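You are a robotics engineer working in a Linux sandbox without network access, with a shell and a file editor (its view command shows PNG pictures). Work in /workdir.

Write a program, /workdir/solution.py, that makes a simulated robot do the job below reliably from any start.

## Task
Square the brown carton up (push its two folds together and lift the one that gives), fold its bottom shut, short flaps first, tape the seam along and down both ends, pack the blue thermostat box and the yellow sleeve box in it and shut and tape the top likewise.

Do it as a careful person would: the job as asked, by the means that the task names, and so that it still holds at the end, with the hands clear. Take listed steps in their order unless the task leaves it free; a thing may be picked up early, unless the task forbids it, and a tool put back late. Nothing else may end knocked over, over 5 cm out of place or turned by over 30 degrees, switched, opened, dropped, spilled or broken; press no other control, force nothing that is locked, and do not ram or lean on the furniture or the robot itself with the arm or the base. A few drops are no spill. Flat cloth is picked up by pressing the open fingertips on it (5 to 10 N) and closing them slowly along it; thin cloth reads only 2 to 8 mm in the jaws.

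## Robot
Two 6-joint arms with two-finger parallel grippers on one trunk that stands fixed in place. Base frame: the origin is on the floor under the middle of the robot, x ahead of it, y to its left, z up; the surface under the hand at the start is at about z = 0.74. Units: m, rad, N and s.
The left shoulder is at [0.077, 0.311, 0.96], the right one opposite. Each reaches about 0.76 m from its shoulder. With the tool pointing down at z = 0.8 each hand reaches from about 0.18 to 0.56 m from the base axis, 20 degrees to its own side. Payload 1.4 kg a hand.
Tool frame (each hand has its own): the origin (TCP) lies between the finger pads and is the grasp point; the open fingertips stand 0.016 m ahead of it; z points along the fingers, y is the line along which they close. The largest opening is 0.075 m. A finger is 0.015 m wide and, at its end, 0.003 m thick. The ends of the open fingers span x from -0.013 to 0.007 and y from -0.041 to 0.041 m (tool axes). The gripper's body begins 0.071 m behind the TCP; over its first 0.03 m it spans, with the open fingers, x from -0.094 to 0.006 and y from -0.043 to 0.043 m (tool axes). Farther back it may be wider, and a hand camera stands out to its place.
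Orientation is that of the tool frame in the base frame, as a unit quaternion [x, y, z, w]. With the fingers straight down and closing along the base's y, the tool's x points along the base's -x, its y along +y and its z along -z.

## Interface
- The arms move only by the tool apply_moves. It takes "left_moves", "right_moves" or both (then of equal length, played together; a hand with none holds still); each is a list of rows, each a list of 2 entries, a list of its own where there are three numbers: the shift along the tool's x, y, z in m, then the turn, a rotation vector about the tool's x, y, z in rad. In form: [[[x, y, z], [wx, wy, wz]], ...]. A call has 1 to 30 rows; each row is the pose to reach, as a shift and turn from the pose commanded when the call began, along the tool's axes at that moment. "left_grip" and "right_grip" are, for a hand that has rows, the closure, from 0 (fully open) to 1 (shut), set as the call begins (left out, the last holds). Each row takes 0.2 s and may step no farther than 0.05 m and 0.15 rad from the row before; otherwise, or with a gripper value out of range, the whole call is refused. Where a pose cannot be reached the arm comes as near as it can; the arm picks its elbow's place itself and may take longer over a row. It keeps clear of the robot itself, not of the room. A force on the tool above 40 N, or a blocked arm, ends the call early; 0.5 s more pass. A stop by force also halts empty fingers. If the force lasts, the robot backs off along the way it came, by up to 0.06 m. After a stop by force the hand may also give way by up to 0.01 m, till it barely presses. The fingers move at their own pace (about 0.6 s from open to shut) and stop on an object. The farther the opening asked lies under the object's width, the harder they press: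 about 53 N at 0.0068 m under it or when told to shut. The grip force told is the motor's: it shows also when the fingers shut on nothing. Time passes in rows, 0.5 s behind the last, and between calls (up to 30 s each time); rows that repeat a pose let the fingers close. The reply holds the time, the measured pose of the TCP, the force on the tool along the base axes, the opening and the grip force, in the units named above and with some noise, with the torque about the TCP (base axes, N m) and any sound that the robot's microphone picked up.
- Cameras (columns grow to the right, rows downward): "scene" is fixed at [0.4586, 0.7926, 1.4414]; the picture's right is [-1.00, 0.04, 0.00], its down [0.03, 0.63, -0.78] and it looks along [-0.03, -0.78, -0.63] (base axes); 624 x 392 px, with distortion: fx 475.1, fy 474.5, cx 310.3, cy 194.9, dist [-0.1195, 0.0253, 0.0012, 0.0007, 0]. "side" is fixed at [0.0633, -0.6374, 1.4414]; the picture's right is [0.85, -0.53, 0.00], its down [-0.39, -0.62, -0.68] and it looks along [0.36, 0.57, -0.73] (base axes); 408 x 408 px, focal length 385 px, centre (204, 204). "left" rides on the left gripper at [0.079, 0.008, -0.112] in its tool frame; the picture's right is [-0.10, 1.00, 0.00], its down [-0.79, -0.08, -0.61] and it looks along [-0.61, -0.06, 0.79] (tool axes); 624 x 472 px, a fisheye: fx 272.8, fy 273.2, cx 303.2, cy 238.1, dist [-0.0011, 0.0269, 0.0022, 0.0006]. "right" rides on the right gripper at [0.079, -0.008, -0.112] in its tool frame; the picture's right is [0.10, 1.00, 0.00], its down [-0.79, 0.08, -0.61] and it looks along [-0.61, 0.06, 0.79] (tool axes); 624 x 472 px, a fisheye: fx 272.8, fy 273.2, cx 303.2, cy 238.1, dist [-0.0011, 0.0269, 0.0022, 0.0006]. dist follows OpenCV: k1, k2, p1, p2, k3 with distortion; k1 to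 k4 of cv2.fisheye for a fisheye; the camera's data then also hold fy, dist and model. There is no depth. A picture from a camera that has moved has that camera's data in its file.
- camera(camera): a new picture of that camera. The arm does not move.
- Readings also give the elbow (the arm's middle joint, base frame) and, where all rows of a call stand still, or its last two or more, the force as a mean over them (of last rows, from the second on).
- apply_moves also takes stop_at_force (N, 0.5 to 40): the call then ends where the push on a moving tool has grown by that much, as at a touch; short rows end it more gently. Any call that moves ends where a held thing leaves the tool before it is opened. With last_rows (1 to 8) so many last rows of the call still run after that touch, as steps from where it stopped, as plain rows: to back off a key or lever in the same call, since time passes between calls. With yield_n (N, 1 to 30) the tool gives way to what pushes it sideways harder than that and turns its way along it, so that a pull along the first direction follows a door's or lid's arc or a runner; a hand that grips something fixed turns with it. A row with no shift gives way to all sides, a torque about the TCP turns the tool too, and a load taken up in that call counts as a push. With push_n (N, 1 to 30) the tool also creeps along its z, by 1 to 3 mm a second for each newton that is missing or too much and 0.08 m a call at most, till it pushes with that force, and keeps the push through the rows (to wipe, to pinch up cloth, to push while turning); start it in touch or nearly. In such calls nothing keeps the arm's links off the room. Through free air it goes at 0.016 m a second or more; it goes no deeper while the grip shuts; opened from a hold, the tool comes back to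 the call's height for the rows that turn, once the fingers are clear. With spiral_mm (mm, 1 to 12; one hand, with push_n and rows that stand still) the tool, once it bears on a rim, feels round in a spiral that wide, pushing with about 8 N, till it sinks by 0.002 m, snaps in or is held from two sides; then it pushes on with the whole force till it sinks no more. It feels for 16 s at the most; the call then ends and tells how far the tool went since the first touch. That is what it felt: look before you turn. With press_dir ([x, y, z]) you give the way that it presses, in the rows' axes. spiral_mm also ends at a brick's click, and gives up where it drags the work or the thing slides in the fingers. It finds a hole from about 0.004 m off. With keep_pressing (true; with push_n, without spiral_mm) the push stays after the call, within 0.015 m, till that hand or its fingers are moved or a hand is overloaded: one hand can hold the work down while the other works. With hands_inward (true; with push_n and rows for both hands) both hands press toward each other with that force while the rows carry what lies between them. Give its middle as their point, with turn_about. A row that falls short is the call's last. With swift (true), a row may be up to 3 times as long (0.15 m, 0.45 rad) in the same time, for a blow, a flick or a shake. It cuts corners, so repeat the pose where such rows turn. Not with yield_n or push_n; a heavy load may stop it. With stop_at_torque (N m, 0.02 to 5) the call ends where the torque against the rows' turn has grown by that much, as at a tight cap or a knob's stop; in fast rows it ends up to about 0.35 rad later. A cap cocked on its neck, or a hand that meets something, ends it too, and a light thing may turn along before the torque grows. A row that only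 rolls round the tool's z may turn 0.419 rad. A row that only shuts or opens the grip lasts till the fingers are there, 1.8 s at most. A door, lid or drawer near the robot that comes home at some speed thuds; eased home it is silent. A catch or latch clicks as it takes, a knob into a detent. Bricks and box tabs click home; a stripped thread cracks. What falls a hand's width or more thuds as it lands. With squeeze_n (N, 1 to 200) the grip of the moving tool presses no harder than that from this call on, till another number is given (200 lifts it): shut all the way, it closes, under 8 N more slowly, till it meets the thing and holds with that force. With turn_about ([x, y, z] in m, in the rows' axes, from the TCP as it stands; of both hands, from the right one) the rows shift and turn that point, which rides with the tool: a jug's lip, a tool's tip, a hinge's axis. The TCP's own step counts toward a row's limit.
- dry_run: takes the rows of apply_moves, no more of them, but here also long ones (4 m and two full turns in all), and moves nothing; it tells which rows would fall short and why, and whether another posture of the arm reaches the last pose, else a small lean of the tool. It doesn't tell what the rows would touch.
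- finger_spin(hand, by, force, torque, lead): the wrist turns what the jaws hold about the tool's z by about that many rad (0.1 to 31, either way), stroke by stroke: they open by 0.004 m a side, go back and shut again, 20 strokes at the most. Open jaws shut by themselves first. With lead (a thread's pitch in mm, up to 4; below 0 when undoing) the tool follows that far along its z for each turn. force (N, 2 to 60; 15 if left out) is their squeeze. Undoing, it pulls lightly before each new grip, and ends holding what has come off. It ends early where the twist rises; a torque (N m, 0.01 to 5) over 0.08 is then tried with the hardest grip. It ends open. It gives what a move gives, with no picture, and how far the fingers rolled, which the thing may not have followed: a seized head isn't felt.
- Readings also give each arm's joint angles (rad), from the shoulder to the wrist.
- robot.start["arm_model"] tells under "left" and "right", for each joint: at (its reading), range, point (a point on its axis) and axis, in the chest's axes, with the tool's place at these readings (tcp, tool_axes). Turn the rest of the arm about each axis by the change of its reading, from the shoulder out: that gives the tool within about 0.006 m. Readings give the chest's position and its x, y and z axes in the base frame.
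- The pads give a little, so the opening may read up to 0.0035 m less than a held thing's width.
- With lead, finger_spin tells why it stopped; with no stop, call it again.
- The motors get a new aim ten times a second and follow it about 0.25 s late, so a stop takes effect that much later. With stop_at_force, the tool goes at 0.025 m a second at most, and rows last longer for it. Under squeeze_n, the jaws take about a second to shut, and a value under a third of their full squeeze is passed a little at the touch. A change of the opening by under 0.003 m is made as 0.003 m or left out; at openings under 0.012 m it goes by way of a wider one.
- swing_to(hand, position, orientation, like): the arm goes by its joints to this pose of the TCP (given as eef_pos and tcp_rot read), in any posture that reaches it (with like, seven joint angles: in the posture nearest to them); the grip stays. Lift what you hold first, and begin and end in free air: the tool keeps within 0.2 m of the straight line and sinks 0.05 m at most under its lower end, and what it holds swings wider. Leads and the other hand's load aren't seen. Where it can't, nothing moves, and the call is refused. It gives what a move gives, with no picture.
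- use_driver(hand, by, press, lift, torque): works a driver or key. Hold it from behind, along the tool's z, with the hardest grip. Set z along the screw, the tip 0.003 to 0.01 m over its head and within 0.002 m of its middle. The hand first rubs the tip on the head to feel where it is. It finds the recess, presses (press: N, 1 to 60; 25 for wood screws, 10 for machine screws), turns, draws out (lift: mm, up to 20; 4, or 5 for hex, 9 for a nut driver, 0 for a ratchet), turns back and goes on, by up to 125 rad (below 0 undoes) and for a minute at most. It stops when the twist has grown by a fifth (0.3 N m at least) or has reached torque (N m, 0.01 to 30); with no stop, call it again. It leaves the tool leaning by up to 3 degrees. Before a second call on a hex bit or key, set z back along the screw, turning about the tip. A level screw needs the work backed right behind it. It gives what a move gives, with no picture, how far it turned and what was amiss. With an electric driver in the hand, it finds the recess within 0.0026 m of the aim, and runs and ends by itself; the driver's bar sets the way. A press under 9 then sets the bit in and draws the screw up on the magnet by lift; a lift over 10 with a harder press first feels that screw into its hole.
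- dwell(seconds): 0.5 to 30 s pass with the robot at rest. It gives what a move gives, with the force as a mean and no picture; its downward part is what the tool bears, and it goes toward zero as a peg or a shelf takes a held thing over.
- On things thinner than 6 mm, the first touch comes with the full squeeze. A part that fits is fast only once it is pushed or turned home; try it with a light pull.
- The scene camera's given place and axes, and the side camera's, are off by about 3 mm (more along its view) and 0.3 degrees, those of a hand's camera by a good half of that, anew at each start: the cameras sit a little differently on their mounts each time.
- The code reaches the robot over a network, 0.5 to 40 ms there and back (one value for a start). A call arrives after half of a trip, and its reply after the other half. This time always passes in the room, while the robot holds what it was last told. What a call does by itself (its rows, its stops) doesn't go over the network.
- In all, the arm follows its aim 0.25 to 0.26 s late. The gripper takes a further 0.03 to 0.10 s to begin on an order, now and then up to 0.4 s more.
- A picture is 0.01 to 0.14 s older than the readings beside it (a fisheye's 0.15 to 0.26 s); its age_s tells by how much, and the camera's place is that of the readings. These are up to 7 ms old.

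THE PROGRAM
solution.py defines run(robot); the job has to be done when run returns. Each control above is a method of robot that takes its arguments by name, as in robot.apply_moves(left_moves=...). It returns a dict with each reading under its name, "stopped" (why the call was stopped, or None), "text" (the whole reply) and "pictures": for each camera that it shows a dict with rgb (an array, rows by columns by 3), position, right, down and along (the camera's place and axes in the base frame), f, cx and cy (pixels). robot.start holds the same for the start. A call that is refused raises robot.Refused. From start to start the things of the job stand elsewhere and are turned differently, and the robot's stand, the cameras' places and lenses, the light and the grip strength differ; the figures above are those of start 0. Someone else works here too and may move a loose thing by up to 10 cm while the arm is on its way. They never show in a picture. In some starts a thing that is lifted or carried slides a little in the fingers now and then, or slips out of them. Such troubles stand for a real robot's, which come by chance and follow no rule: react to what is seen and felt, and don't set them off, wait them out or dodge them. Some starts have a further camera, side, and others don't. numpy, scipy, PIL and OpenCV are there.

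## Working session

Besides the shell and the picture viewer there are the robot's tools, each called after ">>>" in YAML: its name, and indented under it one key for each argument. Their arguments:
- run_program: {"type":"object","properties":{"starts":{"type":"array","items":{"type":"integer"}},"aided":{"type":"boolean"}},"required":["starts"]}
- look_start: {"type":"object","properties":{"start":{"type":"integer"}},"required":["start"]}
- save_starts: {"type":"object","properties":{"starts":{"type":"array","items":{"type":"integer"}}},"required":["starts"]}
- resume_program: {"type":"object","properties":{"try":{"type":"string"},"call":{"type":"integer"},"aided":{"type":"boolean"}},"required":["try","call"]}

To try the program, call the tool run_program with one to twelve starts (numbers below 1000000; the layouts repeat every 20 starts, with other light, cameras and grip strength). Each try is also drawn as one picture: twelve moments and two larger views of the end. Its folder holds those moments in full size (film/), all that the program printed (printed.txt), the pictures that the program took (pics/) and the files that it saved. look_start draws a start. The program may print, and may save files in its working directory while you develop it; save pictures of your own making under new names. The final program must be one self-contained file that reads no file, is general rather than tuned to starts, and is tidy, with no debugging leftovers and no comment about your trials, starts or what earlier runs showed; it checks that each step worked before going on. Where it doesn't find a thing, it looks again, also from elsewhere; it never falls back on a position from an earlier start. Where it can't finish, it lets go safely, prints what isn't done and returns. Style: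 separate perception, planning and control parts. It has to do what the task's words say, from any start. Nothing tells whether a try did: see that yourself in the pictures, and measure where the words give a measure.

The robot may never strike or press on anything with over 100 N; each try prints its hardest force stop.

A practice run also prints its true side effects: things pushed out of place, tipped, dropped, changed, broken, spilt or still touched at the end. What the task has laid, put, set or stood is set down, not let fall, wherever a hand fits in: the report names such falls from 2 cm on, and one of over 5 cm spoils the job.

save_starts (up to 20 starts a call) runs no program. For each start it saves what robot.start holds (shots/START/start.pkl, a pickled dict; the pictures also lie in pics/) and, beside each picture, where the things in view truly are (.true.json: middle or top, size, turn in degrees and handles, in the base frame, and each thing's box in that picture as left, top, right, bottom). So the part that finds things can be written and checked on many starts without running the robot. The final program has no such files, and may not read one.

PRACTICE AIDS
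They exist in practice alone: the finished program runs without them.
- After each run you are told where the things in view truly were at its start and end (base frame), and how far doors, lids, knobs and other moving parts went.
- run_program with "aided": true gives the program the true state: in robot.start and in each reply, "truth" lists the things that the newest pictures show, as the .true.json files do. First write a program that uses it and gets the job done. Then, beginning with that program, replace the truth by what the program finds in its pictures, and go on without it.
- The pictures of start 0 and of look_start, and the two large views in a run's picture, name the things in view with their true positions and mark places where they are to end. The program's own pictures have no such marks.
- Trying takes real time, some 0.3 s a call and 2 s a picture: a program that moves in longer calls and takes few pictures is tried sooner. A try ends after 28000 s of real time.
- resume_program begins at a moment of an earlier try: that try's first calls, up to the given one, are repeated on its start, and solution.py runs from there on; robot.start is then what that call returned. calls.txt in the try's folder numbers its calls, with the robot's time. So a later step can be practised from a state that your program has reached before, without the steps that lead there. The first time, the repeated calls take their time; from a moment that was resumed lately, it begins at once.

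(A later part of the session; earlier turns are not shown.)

View /workdir/v/b1.png

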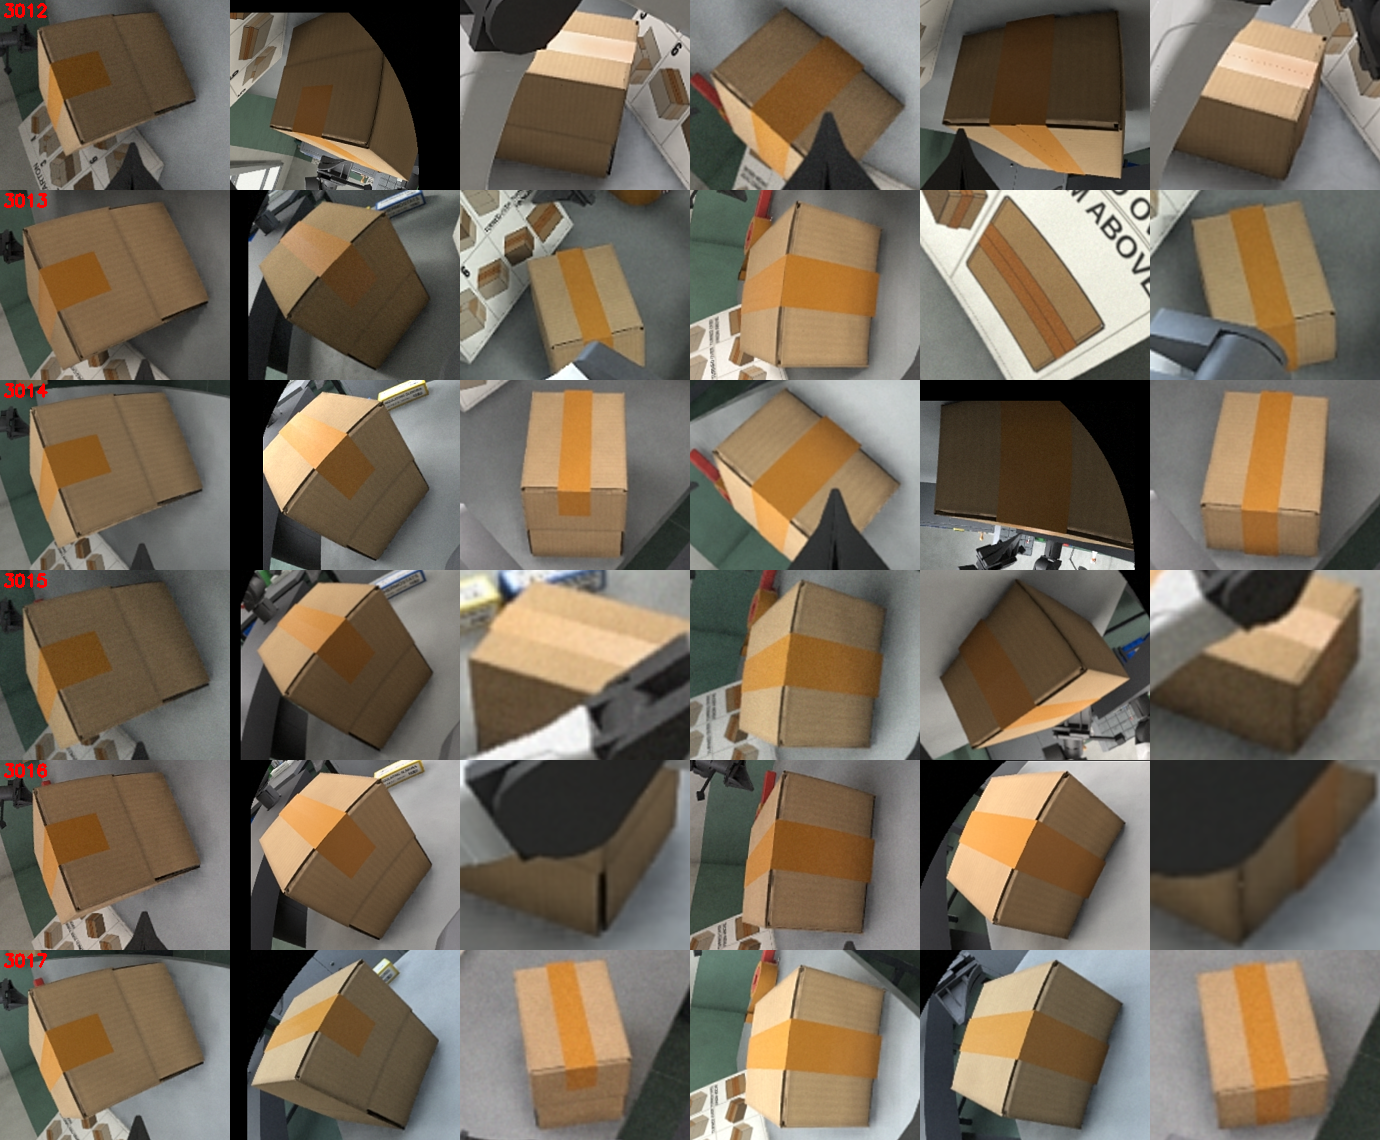

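View /workdir/v/b2.png

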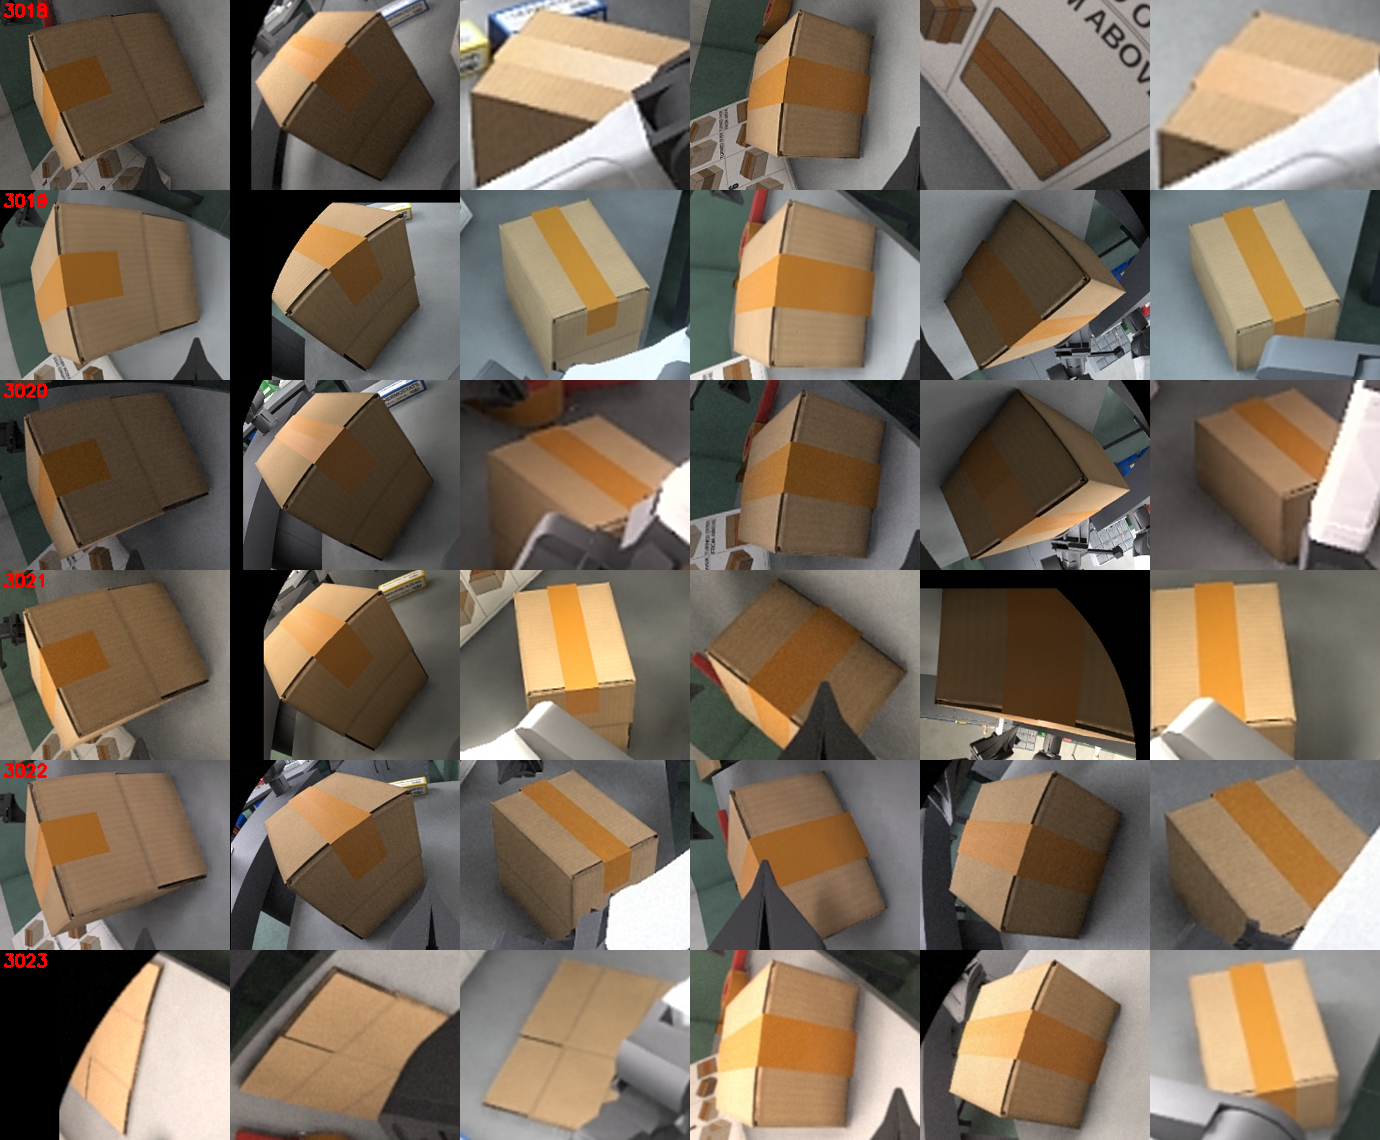

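View /workdir/v/b3.png

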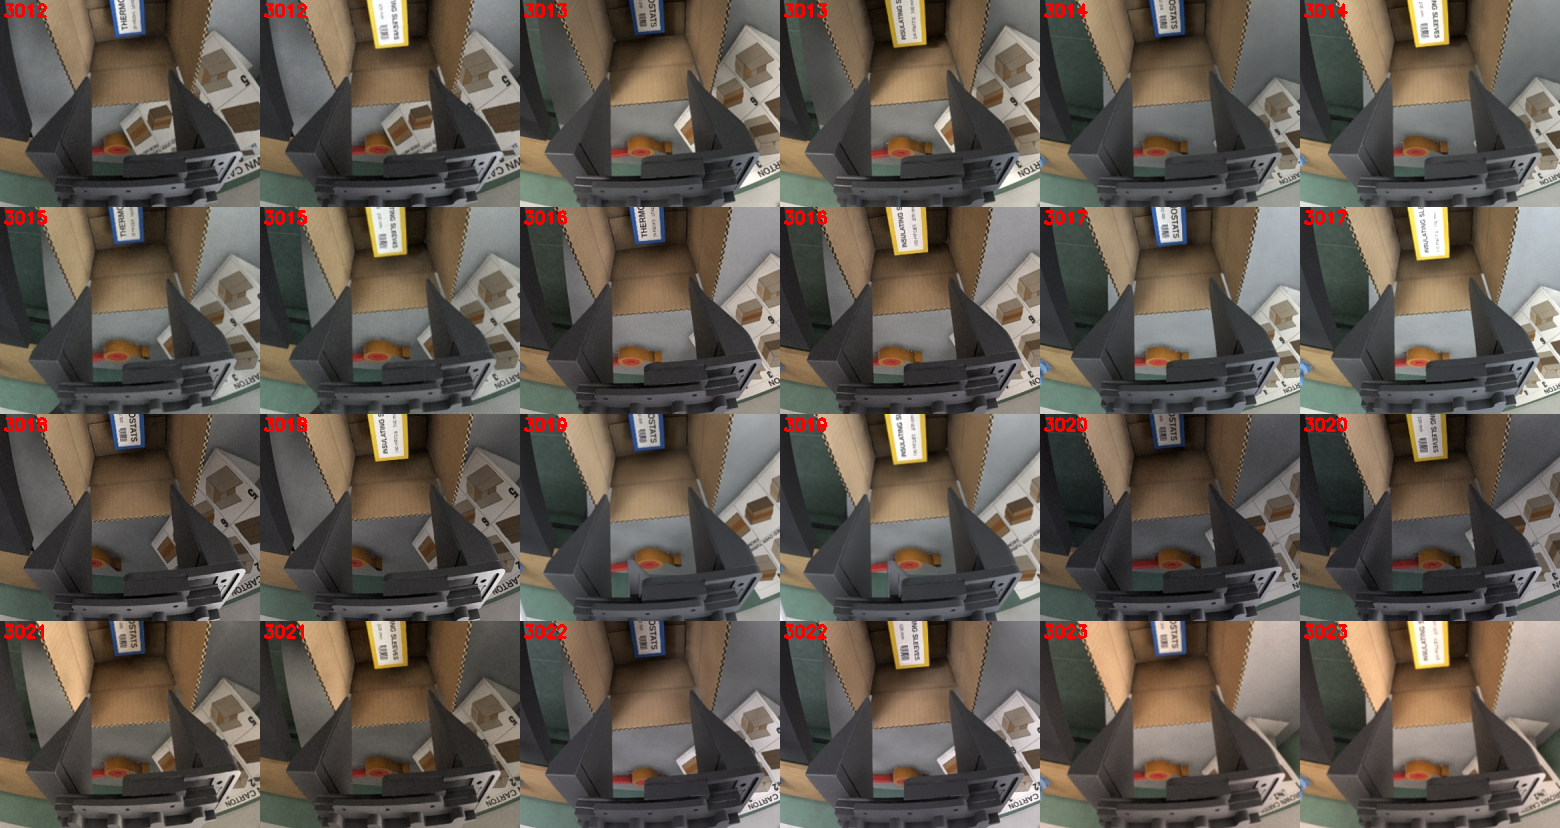

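View /workdir/v/b4.png

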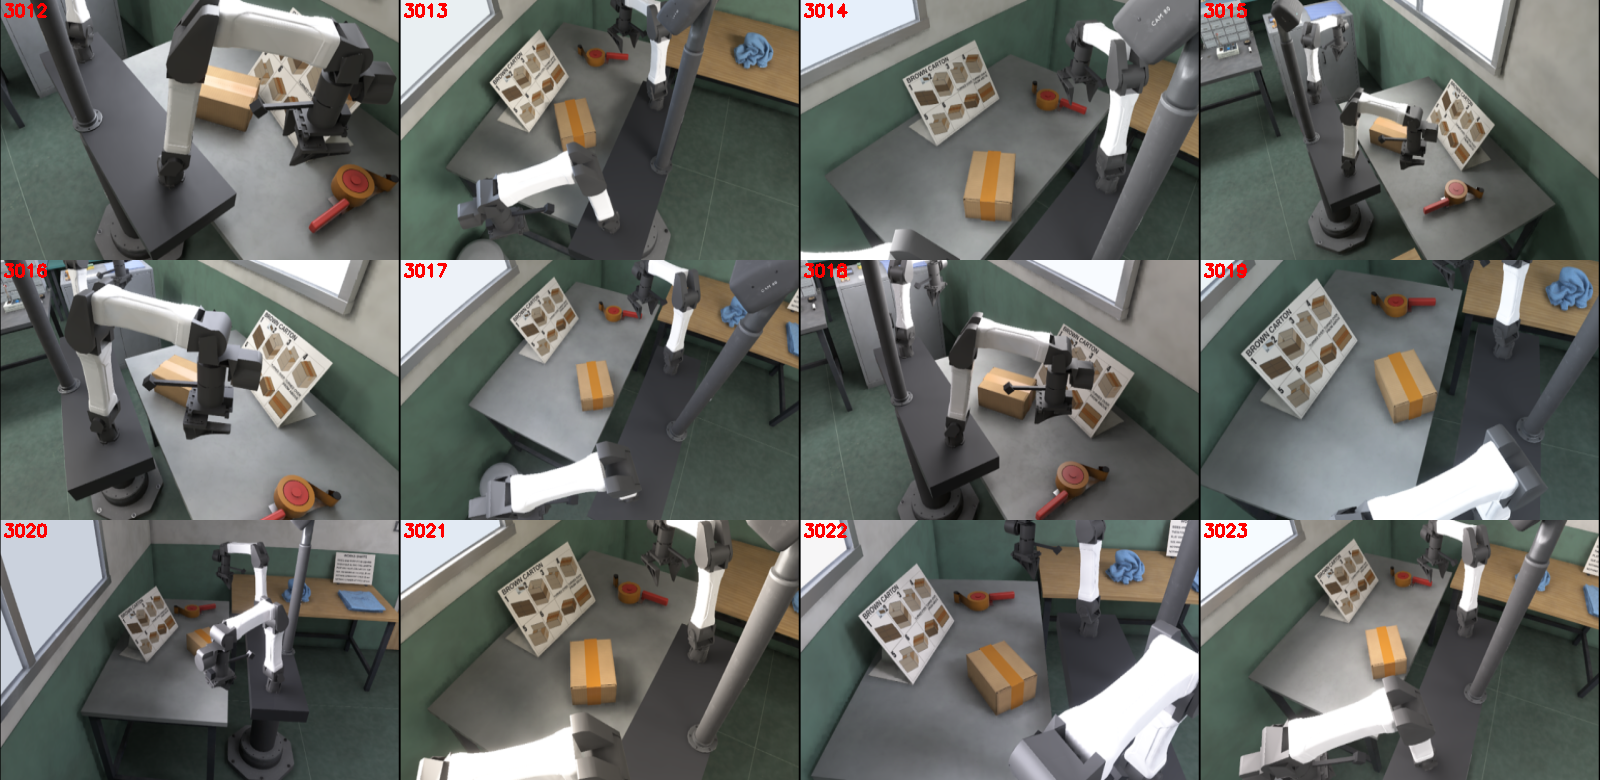

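```bash
cd /workdir && head -5 runs/096_start3017/calls.txt | cut -c1-250; for r in 3017 3019 3023; do echo == $r; grep -niE "stop|refus|thud|slip|left the" runs/096_start$r/calls.txt | cut -c1-220 | head -30; done; cat dev/pv | head -30
```

```text
1 0.0 s camera
2 0.1 s camera
3 3.0 s apply_moves
4 3.1 s camera
5 3.1 s camera
== 3017
== 3019
== 3023
#!/bin/bash
# pv RUN call... -> v/a.png
R=$1; shift
/workdir/dev/sp <<EE
C=[int(c) for c in "$*".split()]
ims=[cv2.resize(cv2.imread(pic('$R',c)),(624,440)) for c in C]
for i,c in zip(ims,C): cv2.putText(i,str(c),(5,20),0,.7,(0,0,255),2)
while len(ims)%2 and len(ims)>1: ims.append(ims[0]*0)
cv2.imwrite('/workdir/v/a.png',np.vstack([np.hstack(ims[i:i+2]) for i in range(0,len(ims),2)]))
EE
```

```bash
cd /workdir && cat > dev/sheet <<'EOF'
#!/usr/bin/env python3
# sheet RUNDIR A B [cams] -> v/a.png : all pictures numbered A..B
import sys, glob, os, cv2, numpy as np
d, a, b = sys.argv[1], int(sys.argv[2]), int(sys.argv[3]); cams = sys.argv[4].split(',') if len(sys.argv) > 4 else None
P = sorted((int(os.path.basename(f).split('_')[0]), os.path.basename(f).split('_')[1][:-4], f) for f in glob.glob(d + '/pics/*.png'))
P = [p for p in P if a <= p[0] <= b and (not cams or p[1] in cams)]
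n = 6 if len(P) > 12 else 4; w = 1560 // n; h = int(w * .72)
ims = []
for k, c, f in P:
    im = cv2.resize(cv2.imread(f), (w, h), interpolation=cv2.INTER_AREA); cv2.putText(im, f'{k} {c}', (3, 16), 0, .55, (0, 0, 255), 2); ims.append(im)
while len(ims) % n: ims.append(ims[0] * 0)
cv2.imwrite('/workdir/v/a.png', np.vstack([np.hstack(ims[i:i + n]) for i in range(0, len(ims), n)])); print(len(P))
EOF
chmod +x dev/sheet; for r in 3014 3017 3019 3023; do echo $r; ls runs/096_start$r/pics | grep png | sed 's/_scene.png/S/;s/_left.png/l/;s/_right.png/r/;s/_side.png/d/' | tr '\n' ' '; echo; done; ls runs/096_start3017
```

```text
3014
000l 000r 000S 000d 001S 002d 004S 005d 007r 010r 012r 015r 020r 021S 023S 024d 027l 029l 032l 034l 038l 039S 041l 044r 045S 046d 048S 049l 056l 062S 063l 067S 068l 075l 080S 081l 085S 086l 087r 092S 093l 094r 097S 098l 099r 106S 107l 108r 112S 113l 114r 117S 118l 119r 125S 126l 127r 131S 132r 140S 141l 142r 145S 146l 147r 153S 154l 155r 158S 159l 160r 163S 164l 165r 169S 170l 179S 180r 194S 195l 196r 197S 198r 200r 201S 202d 204S 205r 209r 214S 215r 217S 218l 219r 221S 222l 223r 226S 227r 233r 250r 255S 256r 259l 261r 262S 263d 267S 268l 269r 275S 276l 277r 280S 281l 282r 287S 288l 289r 292S 293l 298S 299l 300r 301l 305l 308S 309l 314S 315l 316r 317l 321l 324S 325l 326r 329S 330l 331r 334S 335l 336r 340S 341l 349S 350r 362S 363l 364r 365S 366r 368r 369S 370d 372S 373l 374r 376S 377l 378r 380S 381r 387r 402r 408S 409r 412l 415r 416S 417d 419S 420r 424r 429S 430r 
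3017
000l 000r 000S 000d 001S 002d 004S 005d 007r 010r 012r 015r 020r 021S 024S 025d 028l 030l 034l 037l 039l 040S 042l 045r 046S 047d 049S 050l 057S 058l 066S 067r 073r 079S 080r 084S 085l 091l 097S 098l 100S 101r 103S 104r 108S 109r 115r 120S 121r 124S 125l 131l 136S 137l 140S 141l 142r 145S 146l 147r 151S 152l 153r 156S 157l 158r 172S 173l 174r 177S 178l 179r 182S 183l 184r 199S 200l 201r 205S 206l 207r 210S 211l 212r 222S 223l 224r 227S 228l 229r 234S 235l 236r 238S 239r 246S 247l 248r 251S 252l 253r 258S 259l 260r 263S 264l 265r 268S 269l 270r 274S 275l 283S 284r 298S 299l 300r 301S 302r 304r 305S 306d 308S 309r 313r 318S 319r 321S 322l 323r 325S 326l 327r 330S 331r 337r 353r 358S 359r 362l 364r 365S 366d 370S 371l 372r 378S 379l 380r 383S 384l 385r 390S 391l 392r 395S 396l 401S 402l 403r 404l 408l 411S 412l 417S 418l 419r 420l 424l 427S 428l 429r 432S 433l 434r 437S 438l 439r 443S 444l 452S 453r 465S 466l 467r 468S 469r 471r 472S 473d 475S 476l 477r 479S 480l 481r 483S 484r 490r 505r 510S 511r 514l 516r 517S 518d 521S 522r 526r 531S 532r 
3019
000l 000r 000S 000d 001S 002d 004S 005d 007r 010r 012r 016r 019r 020S 024S 025d 027l 030l 032l 036l 039l 040S 042l 045r 046S 047d 049S 050l 057l 063S 064l 068S 069l 075l 081S 082l 086S 087l 088r 093S 094l 095r 098S 099l 100r 107S 108l 109r 113S 114l 115r 118S 119l 120r 132S 133l 134r 137S 138l 139r 145S 146l 147r 149S 150r 158S 159l 160r 162S 163l 164r 167S 168l 169r 175S 176l 177r 180S 181l 182r 185S 186l 187r 191S 192l 201S 202r 216S 217l 218r 219S 220r 222r 223S 224d 226S 227r 231r 236S 237r 239S 240l 241r 243S 244l 245r 248S 249r 255r 273r 278S 279r 282l 284r 285S 286d 290S 291l 292r 298S 299l 300r 303S 304l 305r 310S 311l 312r 315S 316l 321S 322l 323r 324l 328l 331S 332l 334S 335l 340S 341l 342r 343l 347l 350S 351l 352r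 355S 356l 357r 360S 361l 362r 366S 367l 375S 376r 389S 390l 391r 392S 393r 395r 396S 397d 399S 400l 401r 403S 404l 405r 408S 409r 415r 432r 437S 438r 441l 443r 444S 445d 447S 448r 452r 457S 458r 
3023
000l 000r 000S 000d 001S 002d 004S 005d 007r 010r 012r 016r 019r 020S 023S 024d 027l 029l 032l 034l 038l 039S 041l 044r 045S 046d 047S 048d 049S 050d 051S 052d 058l 061r 062S 063d 064S 065d 066S 067d 068S 069d 075l 078r 079S 080d 081S 082d 083S 084d 085S 086d 092l 095r 096S 097d 099l 100S 101d 103S 104l 110l 116S 117l 119l 120S 121d 123l 127r 128S 129d 131l 133r 134S 135d 139S 140l 146l 151S 152l 155S 156l 157r 162S 163l 164r 167S 168l 169r 180S 181l 182r 186S 187l 188r 191S 192l 193r 199S 200l 201r 204S 205r 213S 214l 215r 218S 219l 220r 225S 226l 227r 230S 231l 232r 235S 236l 237r 241S 242l 251S 252r 266S 267l 268r 269S 270r 272r 273S 274d 276S 277r 281r 286S 287r 289S 290l 291r 293S 294l 295r 298S 299r 305r 321r 327S 328r 331l 333r 334S 335d 339S 340l 341r 347S 348l 349r 352S 353l 354r 359S 360l 361r 364S 365l 370S 371l 372r 373l 377l 380S 381l 386S 387l 388r 389l 393l 396S 397l 398r 401S 402l 403r 406S 407l 408r 412S 413l 421S 422r 434S 435l 436r 437S 438r 440r 441S 442d 444S 445l 446r 448S 449l 450r 452S 453r 459r 474r 479S 480r 483l 485r 486S 487d 490S 491r 495r 500S 501r 
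calls.txt
film
film.png
pics
printed.txt
solution.py
```

View /workdir/runs/096_start3017/film.png

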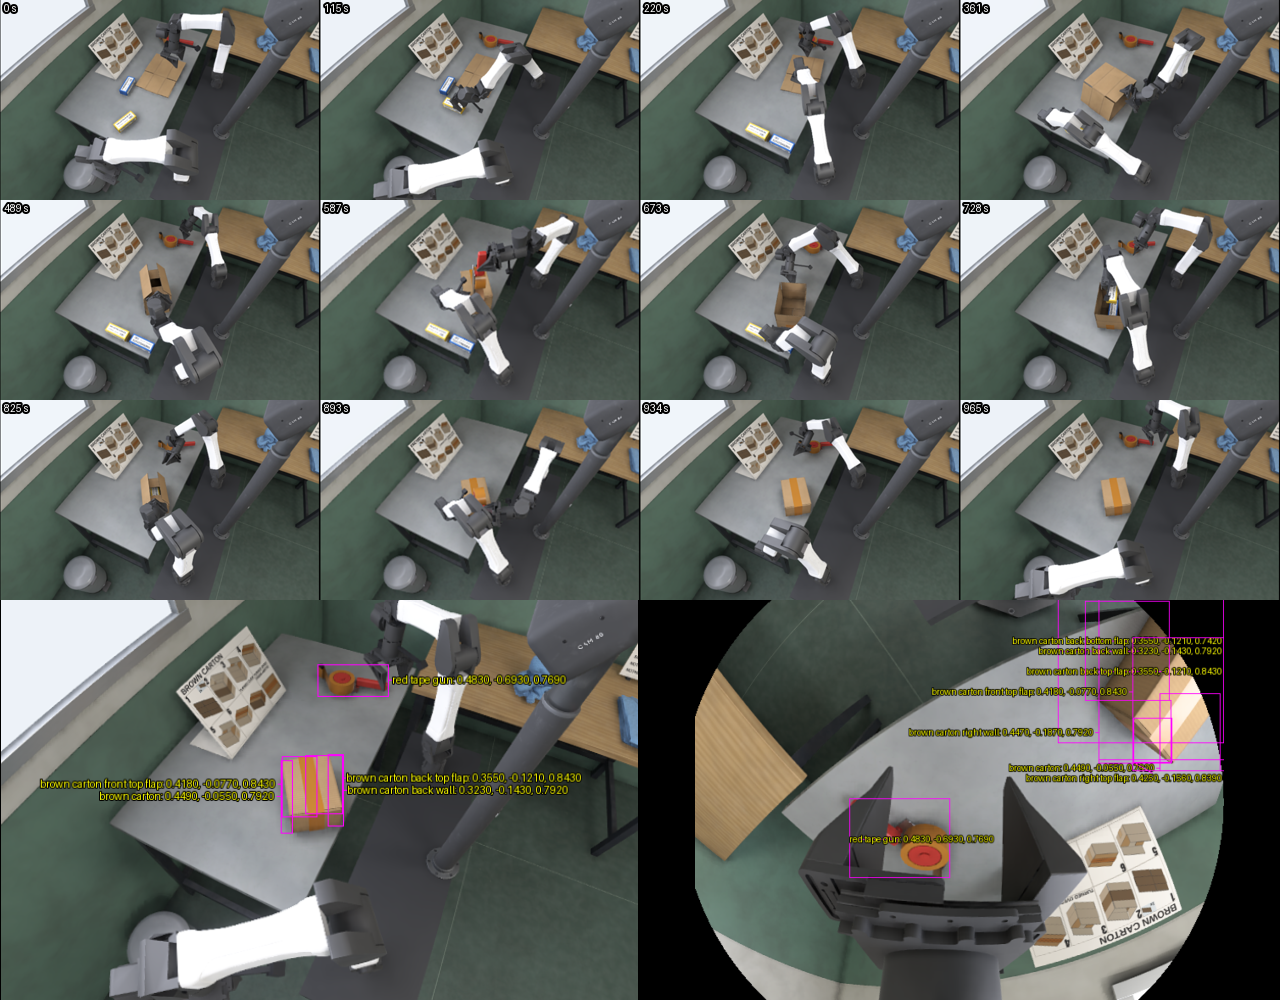

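```bash
cd /workdir && dev/sheet runs/096_start3017 46 250 scene; cp v/a.png v/b1.png; dev/sheet runs/096_start3019 90 165 scene,right; cp v/a.png v/b2.png; dev/sheet runs/096_start3023 40 140 left,right; cp v/a.png v/b3.png
```

```text
28
22
18
```

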